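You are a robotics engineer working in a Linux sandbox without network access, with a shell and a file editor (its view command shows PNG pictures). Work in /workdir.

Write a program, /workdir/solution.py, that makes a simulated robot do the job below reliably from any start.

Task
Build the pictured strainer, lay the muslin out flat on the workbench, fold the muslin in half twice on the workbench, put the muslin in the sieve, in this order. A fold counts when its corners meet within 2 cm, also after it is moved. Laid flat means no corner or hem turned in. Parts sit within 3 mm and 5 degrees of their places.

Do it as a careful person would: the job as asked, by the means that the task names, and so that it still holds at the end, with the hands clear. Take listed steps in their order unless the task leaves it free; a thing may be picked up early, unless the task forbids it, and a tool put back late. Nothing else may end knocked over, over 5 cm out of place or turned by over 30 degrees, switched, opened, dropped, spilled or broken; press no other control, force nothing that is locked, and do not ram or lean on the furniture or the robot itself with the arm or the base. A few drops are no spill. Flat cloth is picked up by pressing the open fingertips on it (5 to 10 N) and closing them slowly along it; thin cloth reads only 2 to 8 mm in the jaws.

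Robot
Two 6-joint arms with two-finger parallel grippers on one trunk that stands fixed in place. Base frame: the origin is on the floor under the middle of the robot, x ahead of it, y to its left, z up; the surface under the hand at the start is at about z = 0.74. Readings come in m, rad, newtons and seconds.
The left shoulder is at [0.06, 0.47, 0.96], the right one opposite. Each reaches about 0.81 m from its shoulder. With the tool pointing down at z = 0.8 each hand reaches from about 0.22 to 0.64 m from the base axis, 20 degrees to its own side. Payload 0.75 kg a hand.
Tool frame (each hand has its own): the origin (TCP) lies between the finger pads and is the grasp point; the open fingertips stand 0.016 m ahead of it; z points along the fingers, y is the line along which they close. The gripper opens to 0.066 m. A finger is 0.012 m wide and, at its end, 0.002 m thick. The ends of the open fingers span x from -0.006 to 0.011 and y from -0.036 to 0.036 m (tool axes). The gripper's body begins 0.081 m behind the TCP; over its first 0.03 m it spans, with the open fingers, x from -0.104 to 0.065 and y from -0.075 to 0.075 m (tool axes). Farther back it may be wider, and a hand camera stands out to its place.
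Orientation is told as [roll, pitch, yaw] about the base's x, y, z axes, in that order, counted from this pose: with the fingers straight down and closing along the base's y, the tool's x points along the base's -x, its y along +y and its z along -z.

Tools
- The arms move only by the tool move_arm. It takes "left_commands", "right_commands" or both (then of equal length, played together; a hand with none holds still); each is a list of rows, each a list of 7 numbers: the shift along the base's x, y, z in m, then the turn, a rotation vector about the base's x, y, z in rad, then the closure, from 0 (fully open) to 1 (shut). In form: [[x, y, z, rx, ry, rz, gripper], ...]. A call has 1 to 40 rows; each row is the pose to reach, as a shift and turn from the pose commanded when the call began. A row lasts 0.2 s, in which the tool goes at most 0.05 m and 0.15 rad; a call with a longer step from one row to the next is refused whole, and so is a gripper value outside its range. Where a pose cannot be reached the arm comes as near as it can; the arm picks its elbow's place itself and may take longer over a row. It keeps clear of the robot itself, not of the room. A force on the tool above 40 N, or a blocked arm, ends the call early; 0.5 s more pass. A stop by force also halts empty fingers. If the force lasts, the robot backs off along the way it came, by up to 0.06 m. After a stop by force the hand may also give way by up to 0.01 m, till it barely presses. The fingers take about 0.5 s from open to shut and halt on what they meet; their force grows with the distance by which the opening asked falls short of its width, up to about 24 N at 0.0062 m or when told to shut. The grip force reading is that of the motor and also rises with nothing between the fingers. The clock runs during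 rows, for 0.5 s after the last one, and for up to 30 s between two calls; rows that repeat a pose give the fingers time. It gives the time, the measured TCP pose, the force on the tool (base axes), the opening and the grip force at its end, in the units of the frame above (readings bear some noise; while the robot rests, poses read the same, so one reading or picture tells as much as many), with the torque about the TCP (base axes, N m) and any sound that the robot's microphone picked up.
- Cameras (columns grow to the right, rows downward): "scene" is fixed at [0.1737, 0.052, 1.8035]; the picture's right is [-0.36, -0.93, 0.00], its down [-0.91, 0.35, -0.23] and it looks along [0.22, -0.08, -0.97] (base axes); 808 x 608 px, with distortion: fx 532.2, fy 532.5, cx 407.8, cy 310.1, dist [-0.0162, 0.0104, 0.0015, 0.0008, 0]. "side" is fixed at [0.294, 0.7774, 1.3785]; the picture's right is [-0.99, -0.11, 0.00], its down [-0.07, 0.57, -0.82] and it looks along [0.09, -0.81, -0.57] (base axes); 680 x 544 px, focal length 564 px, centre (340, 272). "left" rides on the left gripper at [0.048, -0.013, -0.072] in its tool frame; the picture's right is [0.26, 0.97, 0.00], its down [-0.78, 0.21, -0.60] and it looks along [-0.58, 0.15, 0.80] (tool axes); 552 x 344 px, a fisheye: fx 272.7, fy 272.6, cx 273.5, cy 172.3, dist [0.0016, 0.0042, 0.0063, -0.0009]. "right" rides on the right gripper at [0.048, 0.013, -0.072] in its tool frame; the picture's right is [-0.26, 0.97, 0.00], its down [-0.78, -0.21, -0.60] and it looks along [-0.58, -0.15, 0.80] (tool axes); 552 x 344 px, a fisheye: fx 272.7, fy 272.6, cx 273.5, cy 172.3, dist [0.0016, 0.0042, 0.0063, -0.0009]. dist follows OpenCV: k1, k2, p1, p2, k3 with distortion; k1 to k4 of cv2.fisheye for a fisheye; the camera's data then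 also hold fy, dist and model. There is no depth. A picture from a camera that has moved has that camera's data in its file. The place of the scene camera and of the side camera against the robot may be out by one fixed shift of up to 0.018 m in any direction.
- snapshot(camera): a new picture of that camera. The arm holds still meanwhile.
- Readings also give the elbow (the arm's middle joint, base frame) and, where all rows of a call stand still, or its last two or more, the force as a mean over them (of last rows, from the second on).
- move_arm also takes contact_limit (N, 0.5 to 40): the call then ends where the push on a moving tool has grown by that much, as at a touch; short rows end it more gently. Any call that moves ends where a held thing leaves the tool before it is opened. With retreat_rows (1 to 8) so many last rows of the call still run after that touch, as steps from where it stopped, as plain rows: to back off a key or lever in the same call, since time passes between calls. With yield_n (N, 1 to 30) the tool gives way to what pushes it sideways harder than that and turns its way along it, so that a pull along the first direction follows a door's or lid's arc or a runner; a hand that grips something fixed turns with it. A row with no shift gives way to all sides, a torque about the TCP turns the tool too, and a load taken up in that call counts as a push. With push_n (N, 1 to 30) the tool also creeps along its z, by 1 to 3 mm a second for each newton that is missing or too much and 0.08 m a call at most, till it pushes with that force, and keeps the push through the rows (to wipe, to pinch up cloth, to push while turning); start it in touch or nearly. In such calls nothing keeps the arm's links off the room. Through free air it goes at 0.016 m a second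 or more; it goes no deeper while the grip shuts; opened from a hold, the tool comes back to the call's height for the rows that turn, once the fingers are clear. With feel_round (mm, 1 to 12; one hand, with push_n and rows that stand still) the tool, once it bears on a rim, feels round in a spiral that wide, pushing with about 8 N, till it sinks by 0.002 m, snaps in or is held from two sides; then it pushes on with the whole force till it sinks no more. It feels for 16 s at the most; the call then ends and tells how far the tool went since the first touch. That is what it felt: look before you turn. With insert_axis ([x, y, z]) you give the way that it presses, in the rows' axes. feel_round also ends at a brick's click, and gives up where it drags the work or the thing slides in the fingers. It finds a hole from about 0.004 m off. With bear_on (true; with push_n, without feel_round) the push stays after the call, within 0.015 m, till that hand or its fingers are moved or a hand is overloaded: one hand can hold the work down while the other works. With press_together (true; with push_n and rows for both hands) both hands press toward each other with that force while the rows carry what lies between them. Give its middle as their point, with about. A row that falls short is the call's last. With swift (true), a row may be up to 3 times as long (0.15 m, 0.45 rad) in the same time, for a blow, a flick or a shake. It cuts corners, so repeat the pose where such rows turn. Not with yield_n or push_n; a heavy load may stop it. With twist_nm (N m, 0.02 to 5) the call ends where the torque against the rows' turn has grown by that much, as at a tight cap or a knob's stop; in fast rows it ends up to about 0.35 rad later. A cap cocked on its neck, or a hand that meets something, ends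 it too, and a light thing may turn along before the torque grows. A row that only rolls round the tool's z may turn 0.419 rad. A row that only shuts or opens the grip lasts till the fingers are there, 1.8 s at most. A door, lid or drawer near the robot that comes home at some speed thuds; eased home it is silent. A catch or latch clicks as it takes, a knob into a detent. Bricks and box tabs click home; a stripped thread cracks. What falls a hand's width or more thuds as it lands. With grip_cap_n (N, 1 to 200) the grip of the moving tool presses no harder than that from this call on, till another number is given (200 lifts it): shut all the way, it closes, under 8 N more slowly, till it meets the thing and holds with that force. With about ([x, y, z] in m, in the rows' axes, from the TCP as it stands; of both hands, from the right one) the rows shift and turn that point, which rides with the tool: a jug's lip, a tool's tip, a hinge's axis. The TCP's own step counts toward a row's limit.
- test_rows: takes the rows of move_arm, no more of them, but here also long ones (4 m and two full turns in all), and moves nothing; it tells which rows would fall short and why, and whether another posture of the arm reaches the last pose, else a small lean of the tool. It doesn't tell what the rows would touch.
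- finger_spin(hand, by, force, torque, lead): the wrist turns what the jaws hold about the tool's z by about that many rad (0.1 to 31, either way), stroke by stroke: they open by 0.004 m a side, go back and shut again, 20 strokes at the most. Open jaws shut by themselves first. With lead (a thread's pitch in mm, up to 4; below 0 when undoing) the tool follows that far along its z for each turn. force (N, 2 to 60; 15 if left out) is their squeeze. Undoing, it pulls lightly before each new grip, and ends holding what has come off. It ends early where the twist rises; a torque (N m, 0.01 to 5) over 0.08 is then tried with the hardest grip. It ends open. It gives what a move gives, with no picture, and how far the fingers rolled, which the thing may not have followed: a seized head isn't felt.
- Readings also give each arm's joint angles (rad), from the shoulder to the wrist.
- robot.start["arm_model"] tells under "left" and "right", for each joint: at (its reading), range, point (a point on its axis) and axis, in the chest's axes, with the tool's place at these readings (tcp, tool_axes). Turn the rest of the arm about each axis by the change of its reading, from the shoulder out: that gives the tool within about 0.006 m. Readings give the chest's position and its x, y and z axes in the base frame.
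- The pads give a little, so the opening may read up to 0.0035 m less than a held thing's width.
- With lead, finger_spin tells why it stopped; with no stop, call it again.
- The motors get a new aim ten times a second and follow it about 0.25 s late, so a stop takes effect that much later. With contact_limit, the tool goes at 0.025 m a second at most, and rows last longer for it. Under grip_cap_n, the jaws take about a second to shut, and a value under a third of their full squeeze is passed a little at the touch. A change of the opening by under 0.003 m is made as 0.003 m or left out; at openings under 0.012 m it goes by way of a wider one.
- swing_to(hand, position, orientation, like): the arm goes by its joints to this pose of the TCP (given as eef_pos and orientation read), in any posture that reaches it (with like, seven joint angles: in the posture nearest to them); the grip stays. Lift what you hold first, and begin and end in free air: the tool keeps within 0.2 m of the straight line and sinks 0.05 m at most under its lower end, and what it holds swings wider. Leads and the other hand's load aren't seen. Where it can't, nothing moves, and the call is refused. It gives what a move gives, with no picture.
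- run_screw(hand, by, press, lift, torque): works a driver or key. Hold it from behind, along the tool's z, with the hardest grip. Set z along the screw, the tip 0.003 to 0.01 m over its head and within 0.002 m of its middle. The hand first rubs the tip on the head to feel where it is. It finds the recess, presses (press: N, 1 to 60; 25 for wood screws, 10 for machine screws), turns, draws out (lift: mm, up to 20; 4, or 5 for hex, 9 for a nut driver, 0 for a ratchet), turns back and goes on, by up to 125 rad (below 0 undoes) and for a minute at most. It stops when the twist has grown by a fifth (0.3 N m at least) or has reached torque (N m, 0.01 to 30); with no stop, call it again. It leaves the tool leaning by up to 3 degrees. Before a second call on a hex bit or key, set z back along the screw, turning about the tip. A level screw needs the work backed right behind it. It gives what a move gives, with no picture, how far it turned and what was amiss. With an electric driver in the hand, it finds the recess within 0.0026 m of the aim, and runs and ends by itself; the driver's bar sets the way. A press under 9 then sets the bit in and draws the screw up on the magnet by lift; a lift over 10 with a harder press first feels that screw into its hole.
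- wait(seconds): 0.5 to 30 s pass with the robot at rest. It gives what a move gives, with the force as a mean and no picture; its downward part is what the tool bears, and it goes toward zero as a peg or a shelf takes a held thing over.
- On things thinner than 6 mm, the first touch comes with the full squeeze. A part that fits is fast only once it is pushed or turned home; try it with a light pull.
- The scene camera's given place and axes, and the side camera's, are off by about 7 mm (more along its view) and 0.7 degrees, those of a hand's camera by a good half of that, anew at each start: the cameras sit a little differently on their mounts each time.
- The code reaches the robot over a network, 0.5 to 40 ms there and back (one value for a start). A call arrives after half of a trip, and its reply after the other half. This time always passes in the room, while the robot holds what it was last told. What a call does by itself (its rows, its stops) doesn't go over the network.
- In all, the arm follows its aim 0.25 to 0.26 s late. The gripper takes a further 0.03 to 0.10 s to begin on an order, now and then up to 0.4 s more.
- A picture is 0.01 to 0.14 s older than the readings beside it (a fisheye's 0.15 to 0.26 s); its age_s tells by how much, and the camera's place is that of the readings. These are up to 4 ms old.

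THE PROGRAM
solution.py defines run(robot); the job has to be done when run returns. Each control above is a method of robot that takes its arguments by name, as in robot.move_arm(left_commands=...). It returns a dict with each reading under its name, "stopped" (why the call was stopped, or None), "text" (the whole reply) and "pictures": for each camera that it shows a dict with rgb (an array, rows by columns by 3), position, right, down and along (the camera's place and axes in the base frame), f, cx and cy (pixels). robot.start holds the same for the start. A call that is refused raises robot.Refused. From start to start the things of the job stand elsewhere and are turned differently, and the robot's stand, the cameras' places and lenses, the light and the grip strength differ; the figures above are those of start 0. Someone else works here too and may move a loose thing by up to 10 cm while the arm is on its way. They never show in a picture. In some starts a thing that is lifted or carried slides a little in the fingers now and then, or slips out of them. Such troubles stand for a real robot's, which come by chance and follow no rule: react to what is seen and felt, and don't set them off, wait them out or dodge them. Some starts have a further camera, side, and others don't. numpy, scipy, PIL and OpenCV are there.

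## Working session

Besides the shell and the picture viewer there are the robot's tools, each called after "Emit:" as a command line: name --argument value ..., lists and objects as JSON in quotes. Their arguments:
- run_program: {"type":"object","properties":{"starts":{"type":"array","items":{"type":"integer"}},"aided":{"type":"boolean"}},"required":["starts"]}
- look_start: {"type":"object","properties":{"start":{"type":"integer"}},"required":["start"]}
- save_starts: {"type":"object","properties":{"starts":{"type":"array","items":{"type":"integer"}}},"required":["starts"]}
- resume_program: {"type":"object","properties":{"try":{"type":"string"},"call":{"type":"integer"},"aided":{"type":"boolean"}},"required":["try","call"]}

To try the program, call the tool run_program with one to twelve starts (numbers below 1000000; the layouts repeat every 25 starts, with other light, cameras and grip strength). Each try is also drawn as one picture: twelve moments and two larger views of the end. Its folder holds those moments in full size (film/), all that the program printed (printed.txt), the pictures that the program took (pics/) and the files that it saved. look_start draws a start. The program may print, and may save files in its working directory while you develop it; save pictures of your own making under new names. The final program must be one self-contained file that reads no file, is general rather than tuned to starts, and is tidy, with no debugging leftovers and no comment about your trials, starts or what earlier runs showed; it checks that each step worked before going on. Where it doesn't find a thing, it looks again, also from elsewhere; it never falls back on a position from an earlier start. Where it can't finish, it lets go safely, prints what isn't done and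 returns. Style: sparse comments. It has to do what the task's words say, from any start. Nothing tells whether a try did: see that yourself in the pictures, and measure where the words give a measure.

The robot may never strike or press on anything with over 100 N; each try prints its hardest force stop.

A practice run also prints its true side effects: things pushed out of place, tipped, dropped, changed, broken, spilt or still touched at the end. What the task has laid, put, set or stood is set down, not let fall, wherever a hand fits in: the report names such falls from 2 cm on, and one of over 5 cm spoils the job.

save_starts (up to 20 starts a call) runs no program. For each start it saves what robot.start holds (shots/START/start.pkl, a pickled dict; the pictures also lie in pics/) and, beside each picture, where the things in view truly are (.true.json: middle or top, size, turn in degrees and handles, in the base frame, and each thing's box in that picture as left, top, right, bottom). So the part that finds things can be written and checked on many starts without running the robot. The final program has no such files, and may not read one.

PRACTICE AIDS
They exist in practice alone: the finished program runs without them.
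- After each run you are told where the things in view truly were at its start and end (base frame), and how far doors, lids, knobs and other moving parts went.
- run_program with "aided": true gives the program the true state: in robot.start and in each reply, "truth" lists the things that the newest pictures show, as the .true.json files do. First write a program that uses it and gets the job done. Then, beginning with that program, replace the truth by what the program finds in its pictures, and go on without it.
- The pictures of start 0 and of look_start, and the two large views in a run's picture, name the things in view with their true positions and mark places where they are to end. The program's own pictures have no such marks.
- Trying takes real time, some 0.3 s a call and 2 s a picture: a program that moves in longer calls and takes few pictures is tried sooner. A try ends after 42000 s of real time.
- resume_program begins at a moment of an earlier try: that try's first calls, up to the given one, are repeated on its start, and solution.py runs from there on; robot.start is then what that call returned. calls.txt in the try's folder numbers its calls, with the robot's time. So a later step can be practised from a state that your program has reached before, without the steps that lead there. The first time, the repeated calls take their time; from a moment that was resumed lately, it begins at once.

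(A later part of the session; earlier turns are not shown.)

View /workdir/v/a.png

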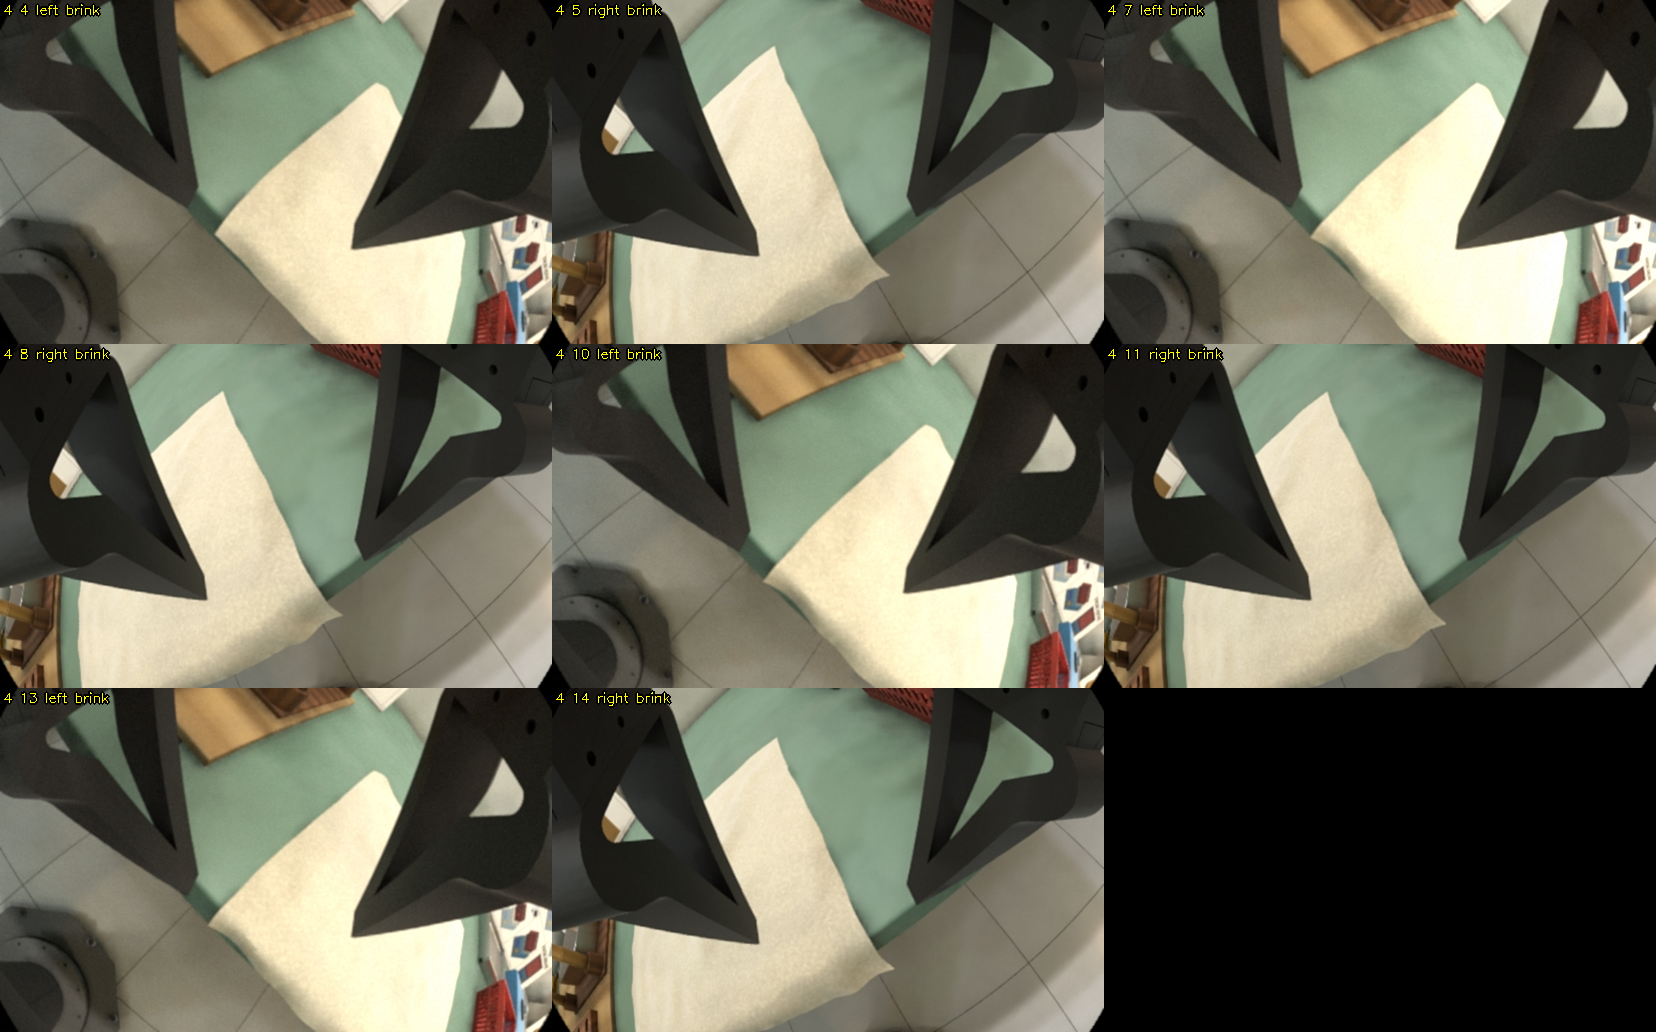

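```bash
cd /workdir && for s in 3 4 7 10; do echo == $s; awk '/half/{p=1} p' runs/048_start$s/log.txt | cut -c1-170; done; ls -d runs/048*; sed -n '/def land/,$p' src_v7/fold.py
```

```text
== 3
  half [ 7 14] seen [  12   16   -6 -254] off [ 24 -14   1   1] # 115
  land [0 0] [3 2]
  land [1 2] [3 1]
  land [-2  6] [1 0]
  held L [3 3] [ 3 12] R [23 12] [23  5]
RAW1 436 L [-2  0] R [3 4] z [12 15  3  1] # 123
  smooth l r
FOLD1 459 L [-4 -1] R [3 2] z [11 13  2  1] # 128
  slide 4 [  8 -19]
IRON1 472 L [-3 -2] R [4 3] z [11 13  2  1] # 130
  pinch B0 r1.8 t60 s0 # 133
  lifted r 0.09 left 1.0 [ 1 22 12 12]
  pinch B0 r2.1 t62 s0 # 137
  lifted r 0.1 left 0.92 [48 52 11 12]
  pinch B0 r1.8 t56 s0 # 141
  lifted r 0.1 left 0.28 [58 66 11 12]
  hang [401 127] f -10 -3
  stub [-8  0]
  land [0 3]
  land [0 3]
  land [0 3]
FOLD2 514 [ 15 -54] [-2 -3] [-13  88] [-21  74] z [1 2 4 3] gap 92 92 # 148
  slide 2 [-38 -21]
JUTTED 525 [-23 -79] [-2 -3] [-13  89] [-21  73] z [ 1  1 -7 -7] gap 93 93 # 151
  seen [-49  -3] [-33 -25]
  stance [0.4 0.7 0. ] 7 -1.6
  scoop 2.1
RAISED 536 [-22 -75] [-3 -1] [18 46] [-4 48] z [ 7  8 42 74] gap 51 83 # 157
UP 540 [-32 -31] [-3 14] [ 47 -22] [36 -5] z [163 170 358 391] gap 62 231 # 158
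DOWN 547 [212  82] [-10   2] [  3 170] [ -6 154] z [100 101 153 182] gap 170 178 # 161
END 552 [ -52 -107] [-9  1] [-11 181] [-20 179] z [ 99 101 144 162] gap 181 191 # 162
== 4
  half [9 4] seen [  21   38  -15 -231] off [14 -6  9 -2] # 106
  land [0 3] [3 0]
  land [2 3] [ 3 -1]
  land [3 2] [ 3 -1]
  held L [ -7 -20] [-14 -18] R [14 11] [19  4]
RAW1 317 L [-14 -11] R [6 3] z [ 7 17 10  1] # 114
FOLD1 326 L [-14 -11] R [6 3] z [ 7 17 10  1] # 119
  slide 4 [-10 -38]
IRON1 339 L [-12  -7] R [6 3] z [ 7 15 10  1] # 121
   STOP 344.4 stroke<pinch<take<take_stack in row 5 (right hand): the force on the tool
   STOP 345.5 stroke<pinch<take<take_stack in row 3 (right hand): the force on the tool
  pinch B0 r2.2 t55 s0 # 124
  lifted r 0.09 left 0.0 [36  7 15 36]
  hang [399 128] f 2 -6
  stub [0 4]
  land [0 2]
  land [0 4]
  land [0 4]
FOLD2 361 [22 -8] [-9 -3] [-5  5] [-8  2] z [ 4 11 12 12] gap 9 12 # 131
  slide 2 [-83   1]
JUTTED 372 [-58  -8] [-9 -1] [-4  7] [-6  4] z [-5 -9 -6 -5] gap 9 10 # 134
  seen [-72   0] [-32 -51]
  stance [0.  0.6 0. ] 7 -1.2
   STOP 377.8 scoop<_run_code<_run_module_ in row 7 (left hand): the force on the tool 
  scoop 8.9
RAISED 382 [-41 -34] [-12  -1] [-4  0] [-16   5] z [44 44 39 57] gap 16 22 # 140
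UP 386 [-86 -58] [-12   6] [63  3] [64 10] z [133 140 376 399] gap 76 274 # 141
DOWN 393 [260  55] [-13   7] [-114  172] [-129  165] z [107 104 150 167] gap 209 218 # 144
END 398 [  61 -126] [-12   7] [-131  176] [-134  172] z [106 103 144 152] gap 220 223 # 145
== 7
  half [2 0] seen [  15   17  -18 -253] off [8 3 1 6] # 103
  land [3 5] [3 3]
  land [3 7] [3 2]
  land [3 7] [3 2]
  held L [ 19 -20] [ 18 -17] R [25  7] [23  5]
RAW1 358 L [  2 -21] R [1 7] z [ 1 14  7  1] # 111
  smooth l r
FOLD1 377 L [ -4 -11] R [0 7] z [ 1 14  6  1] # 116
  slide 4 [ 10 -20]
IRON1 391 L [  0 -10] R [2 8] z [ 1 13  6  1] # 118
   STOP 396.9 stroke<pinch<take<take_stack in row 6 (right hand): the force on the tool
  pinch B0 r1.9 t61 s0 # 121
  lifted r 0.11 left 0.01 [41  1 15 38]
  hang [374 138] f 1 -5
  stub [ 0 -1]
  land [0 2]
  land [ 1 10]
  land [ 2 22]
FOLD2 414 [39 18] [ 1 -7] [ 0 -6] [-1 -7] z [ 1 13 14 14] gap 7 15 # 128
  slide 2 [-91 -17]
JUTTED 426 [-38   5] [-10   3] [-11  -3] [-13  -5] z [-13   2  -4  -5] gap 14 18 # 131
  seen [-52   5] [-28 -58]
  stance [0.1 0.6 0. ] 7 -1.2
  scoop 3.2
RAISED 436 [-17 -25] [-21   8] [-24   3] [-27   0] z [48 72 64 64] gap 27 33 # 137
UP 440 [  0 -41] [-10  17] [-15   8] [-16   5] z [373 399 397 399] gap 19 32 # 138
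DOWN 448 [228 257] [-18 -10] [-22 -10] [-25 -14] z [166 192 184 181] gap 28 33 # 141
END 453 [-44  76] [-11  -2] [-20  -6] [-25 -13] z [144 173 160 157] gap 28 31 # 142
== 10
  half [1 0] seen [  25    0   27 -273] off [ 3  2 -3  4] # 100
  land [0 3] [-5  3]
  land [-1  5] [-6  4]
  land [-1  4] [-6  4]
  held L [14 -8] [12 -2] R [12 15] [14 15]
RAW1 314 L [3 4] R [-17  19] z [ 1  3 11  4] # 108
  smooth r
FOLD1 337 L [3 4] R [-16  18] z [ 1  3 10  1] # 113
  slide 4 [-11  -9]
IRON1 352 L [0 3] R [-13  17] z [1 2 9 1] # 116
  pinch B0 r1.8 t55 s0 # 120
  lifted r 0.1 left 1.0 [ 1  1  4 36]
  pinch B0 r1.6 t51 s0 # 124
  lifted r 0.1 left 0.4 [25  1  4 27]
  pinch B0 r2.2 t44 s29 # 128
  lifted r 0.1 left 0.38 [40  1  3 40]
  pinch B0 r0.0 t53 s57 # 132
  pinch B1 r0.0 t49 s57 # 134
SLIP
state 410 0.49 129/140z3 111/130z12 0/120z1 7/119z1 at [-141  -64] # 136
  spread 0
  pinch H0 l1.9 t14 s-5 r1.6 t19 s5 # 142
  hang [236 252] f 16 -4
state 441 0.98 11/5z2 0/6z19 0/4z1 0/7z13 at [-5  3] # 145
  slide 4 [13 -3]
state 459 0.97 12/3z2 0/4z6 0/8z1 0/8z13 at [6 3] # 147
state 460 0.97 11/1z2 0/6z6 0/5z1 0/8z13 at [8 2] # 149
  pinch H0 l2.2 t9 s-5 r1.6 t15 s5 # 153
  hang [241 250] f -4 2
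  half [0 0] seen [  16   -1   19 -275] off [ 2 -1  0  2] # 155
  land [0 0] [-2  1]
  land [0 1] [-2  2]
  land [1 0] [-1  2]
  held L [ 19 -12] [18 -6] R [17 15] [18 21]
RAW1 486 L [-2 -2] R [-3 15] z [ 1  6 11  2] # 163
  smooth r
FOLD1 508 L [-2 -2] R [-6  9] z [1 6 6 2] # 168
  slide 4 [ 0 -3]
IRON1 524 L [ 0 -2] R [-1  9] z [1 6 6 1] # 171
  pinch B0 r2.2 t63 s0 # 175
  lifted r 0.1 left 0.17 [35  1  6 32]
  hang [405 142] f -9 -7
  stub [ 3 -1]
  land [ 0 -2]
  land [0 0]
  land [0 0]
FOLD2 547 [ 17 -15] [-4 -2] [-7 -4] [-3  2] z [1 4 6 8] gap 8 9 # 182
  slide 2 [-81   8]
JUTTED 560 [-63  -9] [-4 -3] [-8 -4] [-4  2] z [-4 -4  2  4] gap 9 11 # 186
  seen [-70 -10] [-26 -16]
  slide 2 [-6 10]
JUTTED 570 [-61   2] [-4 -2] [-13  -2] [-9  2] z [-11 -10  -2   0] gap 13 16 # 188
  seen [-74   2] [-30 -19]
  stance [0.  0.6 0. ] 4 -0.8
   SHORT 575.3 scoop<_run_code<_run_module_ left row 3: the arm would meet the 
   SHORT 576.0 scoop<_run_code<_run_module_ left row 1: the arm would meet the 
   SHORT 576.8 scoop<_run_code<_run_module_ left row 1: the arm would meet the 
   SHORT 577.5 scoop<_run_code<_run_module_ left row 1: the arm would meet the 
   SHORT 578.2 scoop<_run_code<_run_module_ left row 1: the arm would meet the 
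   SHORT 579.0 scoop<_run_code<_run_module_ left row 1: the arm would meet the 
   SHORT 580.9 scoop<_run_code<_run_module_ left row 7: the arm would meet the 
   SHORT 581.6 scoop<_run_code<_run_module_ left row 1: the arm would meet the 
   SHORT 582.3 scoop<_run_code<_run_module_ left row 1: the arm would meet the 
   SHORT 583.0 scoop<_run_code<_run_module_ left row 1: the arm would meet the 
   SHORT 583.7 scoop<_run_code<_run_module_ left row 1: the arm would meet the 
  scoop 0.0
RAISED 585 [-61   2] [-4 -2] [-13  -2] [-9  2] z [-11 -10  -2   0] gap 13 16 # 194
SLIP
state 597 0.26 # 196
  spread 0
   SHORT 603.1 stroke<pinch<take<take_edge< left row 1: the arm would meet the 
   SHORT 603.8 stroke<pinch<take<take_edge< left row 1: the arm would meet the 
   SHORT 604.6 stroke<pinch<take<take_edge< left row 1: the arm would meet the 
   SHORT 605.8 stroke<pinch<take<take_edge< left row 1: the arm would meet the 
   STOP 609.5 stroke<pinch<take<take_edge< in row 2 (left hand): the held thing left th
  pinch H0 l0.0 t39 s-5 r1.1 t131 s5 # 201
   SHORT 614.3 stroke<pinch<take<take_edge< left row 1: the arm would meet the 
   SHORT 615.1 stroke<pinch<take<take_edge< left row 1: the arm would meet the 
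   SHORT 615.8 stroke<pinch<take<take_edge< left row 1: the arm would meet the 
   STOP 616.5 stroke<pinch<take<take_edge< in row 2 (right hand): the force on the tool
   SHORT 616.5 stroke<pinch<take<take_edge< left row 1: the arm would meet the 
   STOP 617.5 stroke<pinch<take<take_edge< in row 3 (right hand): the force on the tool
   STOP 618.5 stroke<pinch<take<take_edge< in row 3 (right hand): the force on the tool
   STOP 619.5 stroke<pinch<take<take_edge< in row 1 (right hand): the force on the tool
  pinch H1 l1.6 t21 s-5 r0.0 t130 s5 # 205
   STOP 626.0 stroke<pinch<take<take_edge< in row 5 (right hand): the force on the tool
   STOP 627.0 stroke<pinch<take<take_edge< in row 3 (right hand): the force on the tool
   STOP 628.0 stroke<pinch<take<take_edge< in row 3 (right hand): the force on the tool
   STOP 628.9 stroke<pinch<take<take_edge< in row 1 (right hand): the force on the tool
  pinch H2 r0.0 t124 s11 # 207
  SLIP
state 642 0.26 # 209
  spread 1
   STOP 651.7 stroke<pinch<take<take_edge< in row 6 (right hand): the held thing left t
   STOP 655.7 stroke<pinch<take<take_edge< in row 2 (right hand): the held thing left t
  pinch T0 l0.0 t28 s56 r0.0 t153 s-5 # 214
  pinch T1 l1.9 t23 s56 r1.9 t134 s-5 # 218
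   STOP 669.5 lead<hoist<lay<spread<flatte in row 14 (left hand): the held thing left t
  SLIP
state 687 0.26 # 220
  spread 2
  pinch T0 l0.0 t46 s-5 r1.3 t34 s5 # 225
  pinch T1 l2.2 t46 s-5 # 227
  hang [137 243] f 10 5
state 725 0.27 # 230
  spread 3
  pinch T0 l0.0 t34 s39 r1.6 t20 s-5 # 235
  pinch T1 l1.6 t39 s45 # 237
  hang [135 231] f 16 2
state 769 0.74 84/130z2 65/45z1 0/7z3 35/33z13 at [-67 -21] # 240
  slide 4 [75 21]
state 786 0.94 3/9z2 11/8z8 0/12z3 1/12z14 at [ 5 -7] # 242
  smooth r
state 800 0.94 4/10z2 9/6z9 0/12z3 1/13z14 at [ 6 -6] # 244
  pinch H0 l1.8 t7 s-5 r1.8 t10 s5 # 248
  hang [237 243] f -3 5
  half [1 0] seen [  27    0   29 -272] off [3 7 0 7] # 250
  land [1 6] [-5  6]
  land [2 6] [-5  6]
  land [1 6] [-7  6]
  held L [ 15 -18] [ 12 -13] R [25 16] [18 17]
RAW1 825 L [ 1 -9] R [ 8 12] z [1 2 2 1] # 258
  smooth r
FOLD1 848 L [ 1 -9] R [11  9] z [1 2 2 1] # 263
  slide 4 [-15 -10]
IRON1 863 L [-2 -7] R [5 9] z [1 3 7 1] # 266
  pinch B0 r2.2 t56 s0 # 270
  lifted r 0.1 left 0.0 [33  1  4 29]
  hang [405 135] f -8 -5
  stub [ 0 -3]
  land [0 0]
  land [0 3]
  land [-1  6]
FOLD2 886 [14 -9] [-4 -4] [  3 -10] [  4 -10] z [ 1  1 15 28] gap 11 29 # 277
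  slide 2 [-79   5]
JUTTED 899 [-61  -2] [-3 -4] [ 2 -9] [  3 -10] z [-2 -3 13 26] gap 10 30 # 281
  seen [-70  -4] [-26 -17]
  slide 2 [-6  4]
JUTTED 909 [-62  -1] [-2 -4] [ 1 -9] [ 1 -9] z [-4 -6 12 24] gap 9 31 # 283
  seen [-72  -3] [-28 -19]
  stance [0.  0.6 0. ] 5 -0.8
   SHORT 914.1 scoop<_run_code<_run_module_ left row 4: the arm would meet the 
   SHORT 914.9 scoop<_run_code<_run_module_ left row 1: the arm would meet the 
   SHORT 915.6 scoop<_run_code<_run_module_ left row 1: the arm would meet the 
   SHORT 916.3 scoop<_run_code<_run_module_ left row 1: the arm would meet the 
   SHORT 917.0 scoop<_run_code<_run_module_ left row 1: the arm would meet the 
   SHORT 917.7 scoop<_run_code<_run_module_ left row 1: the arm would meet the 
   SHORT 919.7 scoop<_run_code<_run_module_ left row 7: the arm would meet the 
  scoop 1.3
RAISED 922 [-59   5] [-2 -3] [  7 -13] [ 21 -24] z [ 0 -1 17 64] gap 32 72 # 289
UP 926 [-28  23] [ -39 -102] [ 22 -44] [ 21 -60] z [151  12 119 383] gap 110 378 # 290
DOWN 933 [120  52] [198  -3] [66 14] [ 29 169] z [ 77  14  81 171] gap 241 287 # 293
END 938 [ -71 -131] [215  -5] [46  2] [ 23 -42] z [1 1 4 9] gap 215 215 # 294
runs/048_start0
runs/048_start1
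runs/048_start10
runs/048_start2
runs/048_start3
runs/048_start4
runs/048_start7
runs/048_start9
    def land(self, box, spots, along, height, track=((0.04, 0.036), (0.012, 0.01), (0, 0))):
        """Sets the held edge down on the lower layer; spots are its places on that layer's box, which the hands' cameras follow."""
        shifts = {arm: np.zeros(2) for arm in spots}
        for d, h in track:
            self.draw({arm: at(p + shifts[arm], height) for arm, p in spots.items()}, along, [(d, h)], along, 0.01 + 0.4 * d)
            for arm, p in spots.items():
                near = self.close_up(arm, p + shifts[arm], 'land')
                if near:
                    shifts[arm] = near.align(box + shifts[arm], 0.015)[0] - box[0]
            print('  land', *[mm(s @ self.bench[:2, :2]) for s in shifts.values()])

    def first_fold(self, corners, box):
        """Lifts the near edge, lays the lower half of the cloth down and the upper half back on it."""
        self.take_edge(corners, box)
        places, width, length = self.drape_places(box, 1), norm(box[1] - box[0]), norm(box[3] - box[0])
        for _ in range(3):
            self.drape(places)
            hem = self.home + np.array([[0, 0], [width, 0], [width, 0.1], [0, 0.1]]) @ [-self.leftward, self.ahead]
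            patch = self.silhouette(self.rig.look(None, 'half'), 0.003)
            hem = patch.align(hem, 0.04, 0.04, (3, 0, 1)) if patch else hem
            flaws = patch.flaws(hem + [[0], [0], [0.1], [0.1]] * unit(hem[3] - hem[0]), 0.07)[:2] if patch else np.zeros(2)
            dev_half(self, hem, flaws)
            if flaws.max() < 0.014:
                break
        axes = unit(hem[[1, 3]] - hem[0])
        spots = {arm: hem[0] + [(self.home - p[:2]) @ self.leftward, length - p[2] - 0.004] @ axes for arm, p in places.items()}
        self.land(hem, spots, axes[1], 0.012)
        dev_held(self)
        self.release(self.left, self.right)
        dev_tips(self, 'raw1')
        ends = {arm: Corner(arm.tip[:2] + 0.015 * self.grips[arm].e - spots[arm] + hem[k], unit(axes[1] + arm.side * axes[0])) for k, arm in enumerate(self.rig.arms)}
        ends = {arm: c for arm, c in ends.items() if self.can_pinch({arm: c}, WIPE)}
        if ends and self.can_pinch(ends, WIPE) and DEV['wipe']:
            self.smooth(ends)
            print('  smooth', *[a.name[0] for a in ends])
        return hem

    def inspect(self, corners):
        grasps = self.grasps(corners, AT_HEM[0])
        for height, back in ((0.04, 0.0), (0.08, 0.0)):
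            self.visit({arm: shifted(T, height * UP - 0.8 * height * at(T[:2, 2], 0.0) - back * at(T[:2, 0], 0.0) - 0.012 * e) for arm, (T, e) in grasps.items()}, grip=0.0)
            for arm in corners:
                self.rig.look(arm, 'inspect')

    def second_fold(self, patch):
        """Lays the right end of the strip over on its left end."""
        arm, box = self.right, patch.quad(self.leftward - self.ahead)
        along, across, length = unit(box[1] - box[0]), unit(box[3] - box[0]), norm(box[1] - box[0])
        normal = turned(unit(box[2] - box[1]), np.pi / 2)
        self.take_stack(arm, patch.tip(box[1] + DEV['aside'] * unit(box[2] - box[1]), normal), box)
        p = self.grips[arm].p
        inset = (box[1] - p) @ along
        spot = (inset - 0.004) * along + cross(along, p - box[1]) * across
        p, box = arm.tip[:2] + 0.018 * along, box + 0.014 * along
        self.draw({arm: at(p, 0.0)}, -along, DEV['track'], along, 0.015)
        dev_hang(self)
        seen = self.silhouette(self.rig.look(None, 'half'), 0.003)
        stub = box[[0, 0, 3, 3]] + [[0], [0.1], [0.1], [0]] * along
        stub = seen.align(stub, 0.025, 0.04, (2, 3, 0)) if seen else stub
        print('  stub', mm(self.local(stub[0]) - self.local(box[0])))
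        self.land(stub, {arm: stub[0] + spot}, along, 0.02, ((0.04, 0.01), (0.012, 0.004), (0, 0)))
        self.release(arm)

    def take_stack(self, arm, corner, box=None):
        """Pinches all layers at an edge: lifts it a little, and tries again if any cloth stays on the bench."""
        for attempt in range(5):
            self.take({arm: corner}, BOTH_LAYERS, box)
            p, e, start = arm.tip[:2], corner.inward, arm.pose
            self.rig.go(arm, shifted(start, at(0.018 * e, 0.02)), step=0.012)
            view, hem = self.rig.look(arm, 'lifted'), turned(e, np.pi / 2)
            probes = p + np.mgrid[0:0.01:6j, 0:0.012:7j].T @ [e, hem * np.sign(hem @ start[:2, 0])]
            left = sample(creamy(view), view.project(at(probes, BENCH + 0.002))).mean()
            print('  lifted', arm.name[0], round(norm(yaw_and_tilt(start)[1]), 2), 'left', round(left, 2), mm(true_corners(self)[:, 2] - BENCH))
            if left < 0.3:
                return
            self.rig.go(arm, shifted(start, at(0.012 * e, -0.002)), step=0.012)
            self.release(arm)
            corner = self.close_up(arm, p).tip(p, e)
        raise Slip

    def jut(self, patch):
        """Slides the packet until its loose corners jut over the bench's edge; gives its box."""
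        box = patch.quad(self.leftward - self.ahead)
        goal = self.world([self.NEAR - DEV['jut'], self.local(self.home)[1]])
        for _ in range(4):
            shift = goal - box[0]
            if abs(shift @ self.ahead) < 0.005 and abs(shift @ self.leftward) < 0.02:
                return box
            grasp = box[0] + 0.048 * unit(box[3] - box[0]) + 0.06 * unit(box[1] - box[0])
            self.slide([grasp, grasp + shift], 0.05)
            patch, box = self.silhouette(self.rig.look(None, 'jut'), 0.006), box + shift
            for reach in (0.025, 0.01):
                box = patch.align(box, reach, 0.1, (1, 2, 3))
            dev_tips(self, 'jutted')
            print('  seen', mm(self.local(box[0]) - self.local(self.home)), mm(self.local(box[:2])[:, 0] - self.NEAR))
        raise Slip

    def scoop_stance(self, p):
        """The left hand's pose with its fingers slanting along the bench's edge, so that the lower one can dip beside it."""
        arm, best = self.left, []
        finger = np.array([[x * (0.006 + 0.12 * back), 0.3 * back, TIP - back] for x in (-1, 1) for back in np.arange(0, 0.045, 0.004)]
                          + [[x * 0.018, 0.026, TIP - 0.05] for x in (-1, 1)])
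        for yaw, slant, roll in np.mgrid[-0.4:0.41:0.1, 0.5:0.91:0.1, 0:0.51:0.05].reshape(3, -1).T:
            R = rotz(heading(self.ahead) + yaw) @ spin(1, roll) @ rot([-slant, 0, 0]) @ DOWN
            T = frame(R, at(p, BENCH - 0.003) - TIP * R[:, 2])
            dipped = apply(shifted(T, -0.017 * UP), finger)
            room = min(np.maximum(self.NEAR - 0.002 - self.local(dipped)[:, 0], dipped[:, 2] - BENCH).min(),
                       *(clearance(shifted(T, d), self.hands.obstacles) + 0.003 for d in (0, at(0.035 * self.leftward, 0.0) - 0.03 * R[:, 1])))
            best.append((1.5 * roll - 0.5 * yaw - 2 * slant + 200 * max(0.006 - room, 0) + 9 * (not arm.reaches(shifted(T, -0.012 * UP - 0.025 * R[:, 1]))), T, room, (yaw, slant, roll)))
        best = min(best, key=lambda option: option[0])
        print('  stance', np.round(best[3], 1), mm(best[2]), round(best[0], 1))
        return best[1]

    def scoop(self, box):
        """Takes all four corners by their faces, with one finger passing under them."""
        arm, gap = self.left, 0.06
        along = unit(box[3] - box[0])
        hem = box[0] + along * (self.NEAR - 0.02 - self.local(box[0])[0]) / (along @ self.ahead)
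        T = self.scoop_stance(hem - DEV['bite'] * self.leftward)

        def pose(out, up, opening=gap):
            return shifted(T, at(out * self.leftward, up) - opening / 2 * T[:3, 1])

        self.visit({arm: pose(0.035, 0.03)}, grip=1 - gap / GAPE)
        self.rig.look(arm, 'low')
        self.rig.go(arm, pose(0.035, -0.017), pose(0.008, -0.017), step=0.012)
        self.rig.look(arm, 'low')
        side(self.rig, 'low')
        track = [(0.003, -0.012, gap), (0, -0.005, gap)] + [(0, 0, g) for g in np.r_[np.linspace(gap, 0, 8), 0, 0]]
        self.rig.play({arm: [pose(*row) for row in track]}, {arm: [1 - row[2] / GAPE for row in track]}, gain=0, dogged=True)
        self.rig.look(arm, 'pinched')
        inward = unit(box[2] - box[0])
        self.grips[arm] = Grip(arm, T, tip_of(T)[:2], -unit(T[:2, 1]), inward)
        self.rig.go(arm, shifted(T, at(0.025 * inward, 0.05)), step=0.015)
        self.rig.look(arm, 'lifted')
        print('  scoop', round(arm.width * 1000, 1))
        dev_tips(self, 'raised')

    def carry(self):
        """Lifts the packet by its loose corners and lays it in the sieve."""
        arm, length, mesh = self.left, SIDE / np.sqrt(2) - 0.024, SEAT + MESH - BENCH
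        way = unit(self.ahead - self.leftward)
        way = max(unit(np.array(CORNERS) @ self.job.stand[:2, :2].T), key=lambda d: d @ way)
        self.draw({arm: at(arm.tip, 0.0)}, way, [(0.04, 0.12), (0.05, length), (0.03, mesh + length + 0.06)], None, 0.025)
        dev_tips(self, 'up')
        self.grips[arm].face(way)
        end = {arm: at(self.job.stand[:2, 3] - (length / 2 - 0.018) * way - 0.006 * turned(way, np.pi / 2), mesh)}
        self.draw(end, way, [(length + 0.02, length + 0.06), (length + 0.02, length + 0.02)])
        side(self.rig, 'hang')
        self.draw(end, way, [(length + 0.015, length), (length - 0.015, length - 0.012), (0.35 * length, 0.5 * length), (0, 0.012)], way, 0.02)
        self.rig.look(arm, 'laid')
        dev_tips(self, 'down')
        self.release(arm)
```

```bash
cd /workdir && cat t44.py; python3 t44.py 2>&1 | tail -30; cat src/reach.py
```

```text
from devlib import *
out=[]
for s in range(25):
    t=named(truth0(s))['drip stand'];S=level([*t['centre'][:2],np.radians(t['yaw']+90)],BENCH)
    a,b,c=apply(S,[[-.234,-.16,0],[-.234,-.43,0],[-.234+.16,-.15,0]])
    out.append((round(b[0],3),s,round(a[0],3),round(a[1],2),round(t['yaw']+90),round(norm(a[:2]-[.06,.47]),2),round(norm(c[:2]-[.06,.47]),2)))
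print('xR s xL yL yaw reachL reachMid')
for o in sorted(out): print(*o)
xR s xL yL yaw reachL reachMid
0.204 9 0.228 -0.17 -5 0.66 0.72
0.225 22 0.254 -0.11 -6 0.61 0.68
0.238 12 0.256 -0.14 -4 0.64 0.71
0.247 20 0.257 0.03 -2 0.48 0.56
0.249 8 0.263 -0.11 -3 0.62 0.68
0.25 24 0.254 -0.08 -1 0.58 0.65
0.252 0 0.247 -0.13 1 0.63 0.68
0.253 18 0.244 -0.1 2 0.6 0.65
0.254 5 0.258 0.02 -1 0.5 0.57
0.255 10 0.246 -0.06 2 0.56 0.62
0.258 19 0.253 -0.11 1 0.61 0.67
0.258 21 0.244 -0.06 3 0.56 0.62
0.271 11 0.266 0.02 1 0.49 0.57
0.271 14 0.271 0.04 0 0.48 0.56
0.272 1 0.296 -0.15 -5 0.67 0.74
0.275 16 0.266 0.04 2 0.48 0.55
0.28 4 0.266 -0.05 3 0.56 0.62
0.28 7 0.271 -0.13 2 0.64 0.7
0.283 6 0.264 -0.18 4 0.68 0.72
0.284 13 0.256 -0.05 6 0.55 0.61
0.287 2 0.301 0.08 -3 0.46 0.56
0.293 15 0.279 -0.18 3 0.68 0.73
0.303 17 0.275 -0.05 6 0.57 0.62
0.316 3 0.316 -0.15 0 0.67 0.74
0.317 23 0.284 -0.04 7 0.55 0.61


# The hand as boxes in the tool's frame: fingers, knuckles, rail, both camera mounts and wrist.
HAND_BOXES = np.array([[[-0.011, -0.024, -0.025], [0.011, 0.024, -0.005]], [[-0.022, -0.05, -0.081], [0.022, 0.05, -0.03]],
                       [[-0.037, -0.075, -0.115], [0.037, 0.075, -0.081]], [[0.0, -0.028, -0.1], [0.066, 0.028, -0.06]],
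                       [[-0.108, -0.03, -0.14], [0.0, 0.03, -0.078]], [[-0.04, -0.045, -0.24], [0.04, 0.045, -0.115]]])
HAND_CORNERS = np.array([[box[i, 0], box[j, 1], box[k, 2]] for box in HAND_BOXES for i in (0, 1) for j in (0, 1) for k in (0, 1)])


def tilted(yaw, tilt):
    """Orientations with the fingers turned by yaw about the vertical and then swung out by the level vector tilt."""
    yaw, tilt = np.atleast_1d(yaw), np.atleast_2d(tilt)
    return rot(at(tilt[:, ::-1] * [1, -1], 0.0)) @ rot(yaw[:, None] * UP) @ DOWN


def yaw_and_tilt(T):
    tilt = unit(T[:2, 2]) * np.arccos(np.clip(-T[2, 2], -1, 1))
    return heading(DOWN @ tilted(0.0, tilt)[0].T @ -T[:3, 0]), tilt


def tip_of(T):
    return apply(T, [0, 0, TIP])


def rocked(T, e, angle):
    """T turned about its fingertips so that the finger on the side of e goes down."""
    R = rot(angle * np.cross(UP, e)) @ T[:3, :3]
    return frame(R, tip_of(T) - TIP * R[:, 2])


def span_at(height):
    """How far out from the shoulder the wrist gets at a height above it."""
    steep = HIGH[1] + KINK - 0.02
    drop = UPPER * np.cos(steep) - height
    hanging = UPPER * np.sin(steep) + np.sqrt(np.maximum(FORE ** 2 - drop ** 2, 0))
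    return np.where(drop > 0.04, hanging, np.sqrt(np.maximum(0.596 ** 2 - height ** 2, 0)))


def gap_to(T, points):
    local = apply(inv(T), points[norm(points - T[:3, 3]) < 0.3])[:, None]
    beyond = np.maximum(HAND_BOXES[:, 0] - local, local - HAND_BOXES[:, 1])
    return (norm(np.maximum(beyond, 0)) + np.minimum(beyond.max(-1), 0)).min(initial=1.0)


def clearance(T, points):
    """How far a hand stays from the bench, from the robot's own stand and from some points."""
    x, _, z = apply(T, HAND_CORNERS[8:]).T
    return min(gap_to(T, points), z.min() - BENCH + 0.004, np.maximum(x - 0.172, z - 0.89).min())


def forearms_gap(arms, poses):
    lines = [np.linspace(*arm.chain(arm.ik(T))[0][1:], 9) for arm, T in zip(arms, poses)]
    return min(gap_to(poses[0], lines[1]) - 0.04, gap_to(poses[1], lines[0]) - 0.04, norm(lines[0][:, None] - lines[1]).min() - 0.08)


def hand_gaps(first, second):
    """For all pairs of two hands' poses, the widest gap that a plane between them leaves."""
    line = second[0, :3, 3] - first[0, :3, 3]
    if norm(line[:2]) > 0.4:
        return np.ones((len(first), len(second)))
    turn, rise = (a.ravel() for a in np.meshgrid(heading(line) + np.arange(-0.9, 1, 0.3), np.arange(-0.9, 1, 0.225)))
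    normals = at((toward(turn) * np.cos(rise)).T, np.sin(rise))
    a, b = (np.float32((HAND_CORNERS @ T[:, :3, :3].transpose(0, 2, 1) + T[:, None, :3, 3]) @ normals.T) for T in (first, second))
    return (b.min(1)[None] - a.max(1)[:, None]).max(-1)


class Wish:
    """A place for the fingertips with the yaw and tilt that would suit best.

    With level the closing line stays level; work gives the poses that the hand will take there, which must be free too."""

    def __init__(self, tip, yaw, tilt, level=False, last=None, turns=(-1.2, 1.2), flip=False, work=lambda T: [T]):
        self.tip, self.yaw, self.tilt = tip, yaw, np.asarray(tilt, float)
        self.level, self.last, self.turns, self.flip, self.work = level, last, turns, flip, work


class Hands:
    """Leads the fingertips along paths, turning and leaning the hands as reach and obstacles demand."""

    def __init__(self, rig, obstacles):
        self.rig, self.obstacles = rig, obstacles

    def options(self, arm, wish):
        """Poses for a wish with their costs and shortfalls, the cheapest first."""
        bearing, tilt = arm.bearing(wish.tip), wish.tilt
        yaw = np.clip(wish.yaw, bearing - 2.75, bearing + 2.75)
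        step = 0.1 if wish.level else 0.2
        yaws = yaw + step * np.arange(round(wish.turns[0] / step), round(wish.turns[1] / step) + 1)
        yaws = np.r_[yaws, [bearing] * int(yaws[0] < bearing < yaws[-1]), *[yaws + a for a in (-np.pi, np.pi) if wish.flip]]
        yaws = yaws[np.abs(yaws - bearing) < 2.8]
        if wish.level:
            yaws, leans = (g.ravel() for g in np.meshgrid(yaws, np.arange(-0.95, 0.96, 0.05)))
            tilts = toward(yaws).T * leans[:, None]
        else:
            tilts = [lean * toward(bearing + np.arange(-1.2, 1.21, 0.2)).T for lean in np.arange(0.1, 1.7, 0.1)]
            tilts += [tilt + r * toward(np.arange(8) * np.pi / 4).T for r in (0.1, 0.25)]
            tilts = np.vstack([tilt, [0, 0], *tilts] + ([wish.last[1]] if wish.last else []))
            yaws, tilts = np.repeat(yaws, len(tilts)), np.tile(tilts, (len(yaws), 1))
        R = tilted(yaws, tilts)
        pads = wish.tip - TIP * R[:, :, 2] + 0.005 * np.abs(R[:, 2, :1]) * UP
        wrist = pads - R @ (PAD + [0, 0, HAND]) - arm.shoulder
        short = np.maximum(norm(wrist[:, :2]) - np.minimum(span_at(wrist[:, 2] - 0.035 * wish.level), span_at(wrist[:, 2]) - 0.012 * wish.level), 0)
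        pads -= short[:, None] * at(unit(wrist[:, :2]), 0.0)
        cost = np.abs(wrap(yaws - yaw, np.pi)) + 0.6 * (np.abs(yaws - yaw) > np.pi / 2) + norm(tilts - tilt) + 100 * short + arm.awkward(R, pads)
        if wish.last:
            cost += 0.5 * np.abs(yaws - wish.last[0]) + 0.7 * norm(tilts - wish.last[1])
        best = np.argsort(cost)[:400]
        poses = np.tile(np.eye(4), (len(best), 1, 1))
        poses[:, :3, :3], poses[:, :3, 3] = R[best], pads[best]
        return cost[best], poses, short[best]

    def stances(self, wishes, strict=False):
        """Poses for one or both hands that keep clear of things and of each other."""
        arms = self.rig.arms
        costs, poses, shorts = zip(*(self.options(arm, wishes[arm]) if arm in wishes else (np.zeros(1), arm.pose[None], np.zeros(1)) for arm in arms))
        gaps = hand_gaps(*poses)
        total, rooms = costs[0][:, None] + costs[1] + 200 * np.maximum(0.014 - gaps, 0), {}
        while True:
            pair = np.unravel_index(np.argmin(total), total.shape)
            chosen = [poses[0][pair[0]], poses[1][pair[1]]]
            if not np.isfinite(total[pair]):
                raise Failure('a place is out of reach')
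            fresh = [k for k, arm in enumerate(arms) if arm in wishes and (arm, pair[k]) not in rooms]
            for k in fresh:
                work = wishes[arms[k]].work(chosen[k])
                room = rooms[arms[k], pair[k]] = min(min(clearance(T, self.obstacles), float(arms[k].reaches(T))) for T in work)
                cost = 40 * max(0.012 - room, 0) + 300 * max(0.004 - room, 0) + 2 * (room <= 0) if arms[k].reaches(chosen[k]) else np.inf
                (total.T if k else total)[pair[k]] += cost
            if not fresh:
                if pair in rooms or len(rooms) > 900:
                    break
                rooms[pair] = forearms_gap(arms, chosen)
                total[pair] += 200 * max(0.012 - rooms[pair], 0)
        self.cost = total[pair]
        self.why = gaps[pair], [(shorts[k][pair[k]], rooms.get((arm, pair[k]))) for k, arm in enumerate(arms)]
        if strict and (gaps[pair] < 0.007 or any(shorts[k][pair[k]] > 0.003 or rooms.get((arm, pair[k]), 1) < 0.001 for k, arm in enumerate(arms))):
            raise Failure('a place is out of reach')
        return {arm: T for arm, T in zip(arms, chosen) if arm in wishes}

    def route(self, routes):
        """Each route lists places for the fingertips and ends in a pose; gives poses in which the hands turn evenly on the way."""
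        places = {arm: np.array([arm.tip, *way, tip_of(T)]) for arm, (way, T) in routes.items()}
        marks = np.r_[0, np.cumsum(np.max([norm(np.diff(p, axis=0)) for p in places.values()], 0) + 1e-6)]
        times = np.concatenate([[0]] + [np.linspace(a, b, int(np.ceil((b - a) / 0.04)) + 1)[1:] for a, b in zip(marks, marks[1:])])
        steps = [{arm: arm.pose for arm in routes}] + [{arm: T for arm, (_, T) in routes.items()}] * (len(times) - 1)

        def attitude(arm, T):
            yaw, tilt = yaw_and_tilt(T)
            return np.r_[arm.bearing(T[:3, 3]) + wrap(yaw - arm.bearing(T[:3, 3])), tilt]

        def swept(A, B):
            return [between(A, B, t) for t in (0, 0.35, 0.7)]

        def wish(arm, i, neighbour, careful):
            first, final, last = (attitude(arm, steps[k][arm]) for k in (0, -1, neighbour))
            now = first + np.clip(1.4 * times[i] / marks[-1] - 0.15, 0, 1) * (final - first)
            now += 0.6 * careful * (last - now)
            return Wish(np.array([np.interp(times[i], marks, c) for c in places[arm].T]), now[0], now[1:], last=(last[0], last[1:]),
                        work=lambda T: swept(T, steps[neighbour][arm]) if careful else [T])

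        inner = range(1, len(times) - 1)
        for i in inner:
            steps[i] = self.stances({arm: wish(arm, i, i - 1, False) for arm in routes})
        for side in (1, -1):
            for i in inner[::-side]:
                tight = {arm: min(clearance(T, self.obstacles) for T in swept(steps[i][arm], steps[i + side][arm])) < 0.002 for arm in routes}
                if any(tight.values()):
                    steps[i] = self.stances({arm: wish(arm, i, i + side, tight[arm]) for arm in routes})
        return {arm: [step[arm] for step in steps[1:]] for arm in routes}

    def travel(self, routes, step=0.04, **options):
        return self.rig.move(self.route(routes), step, **options)
```

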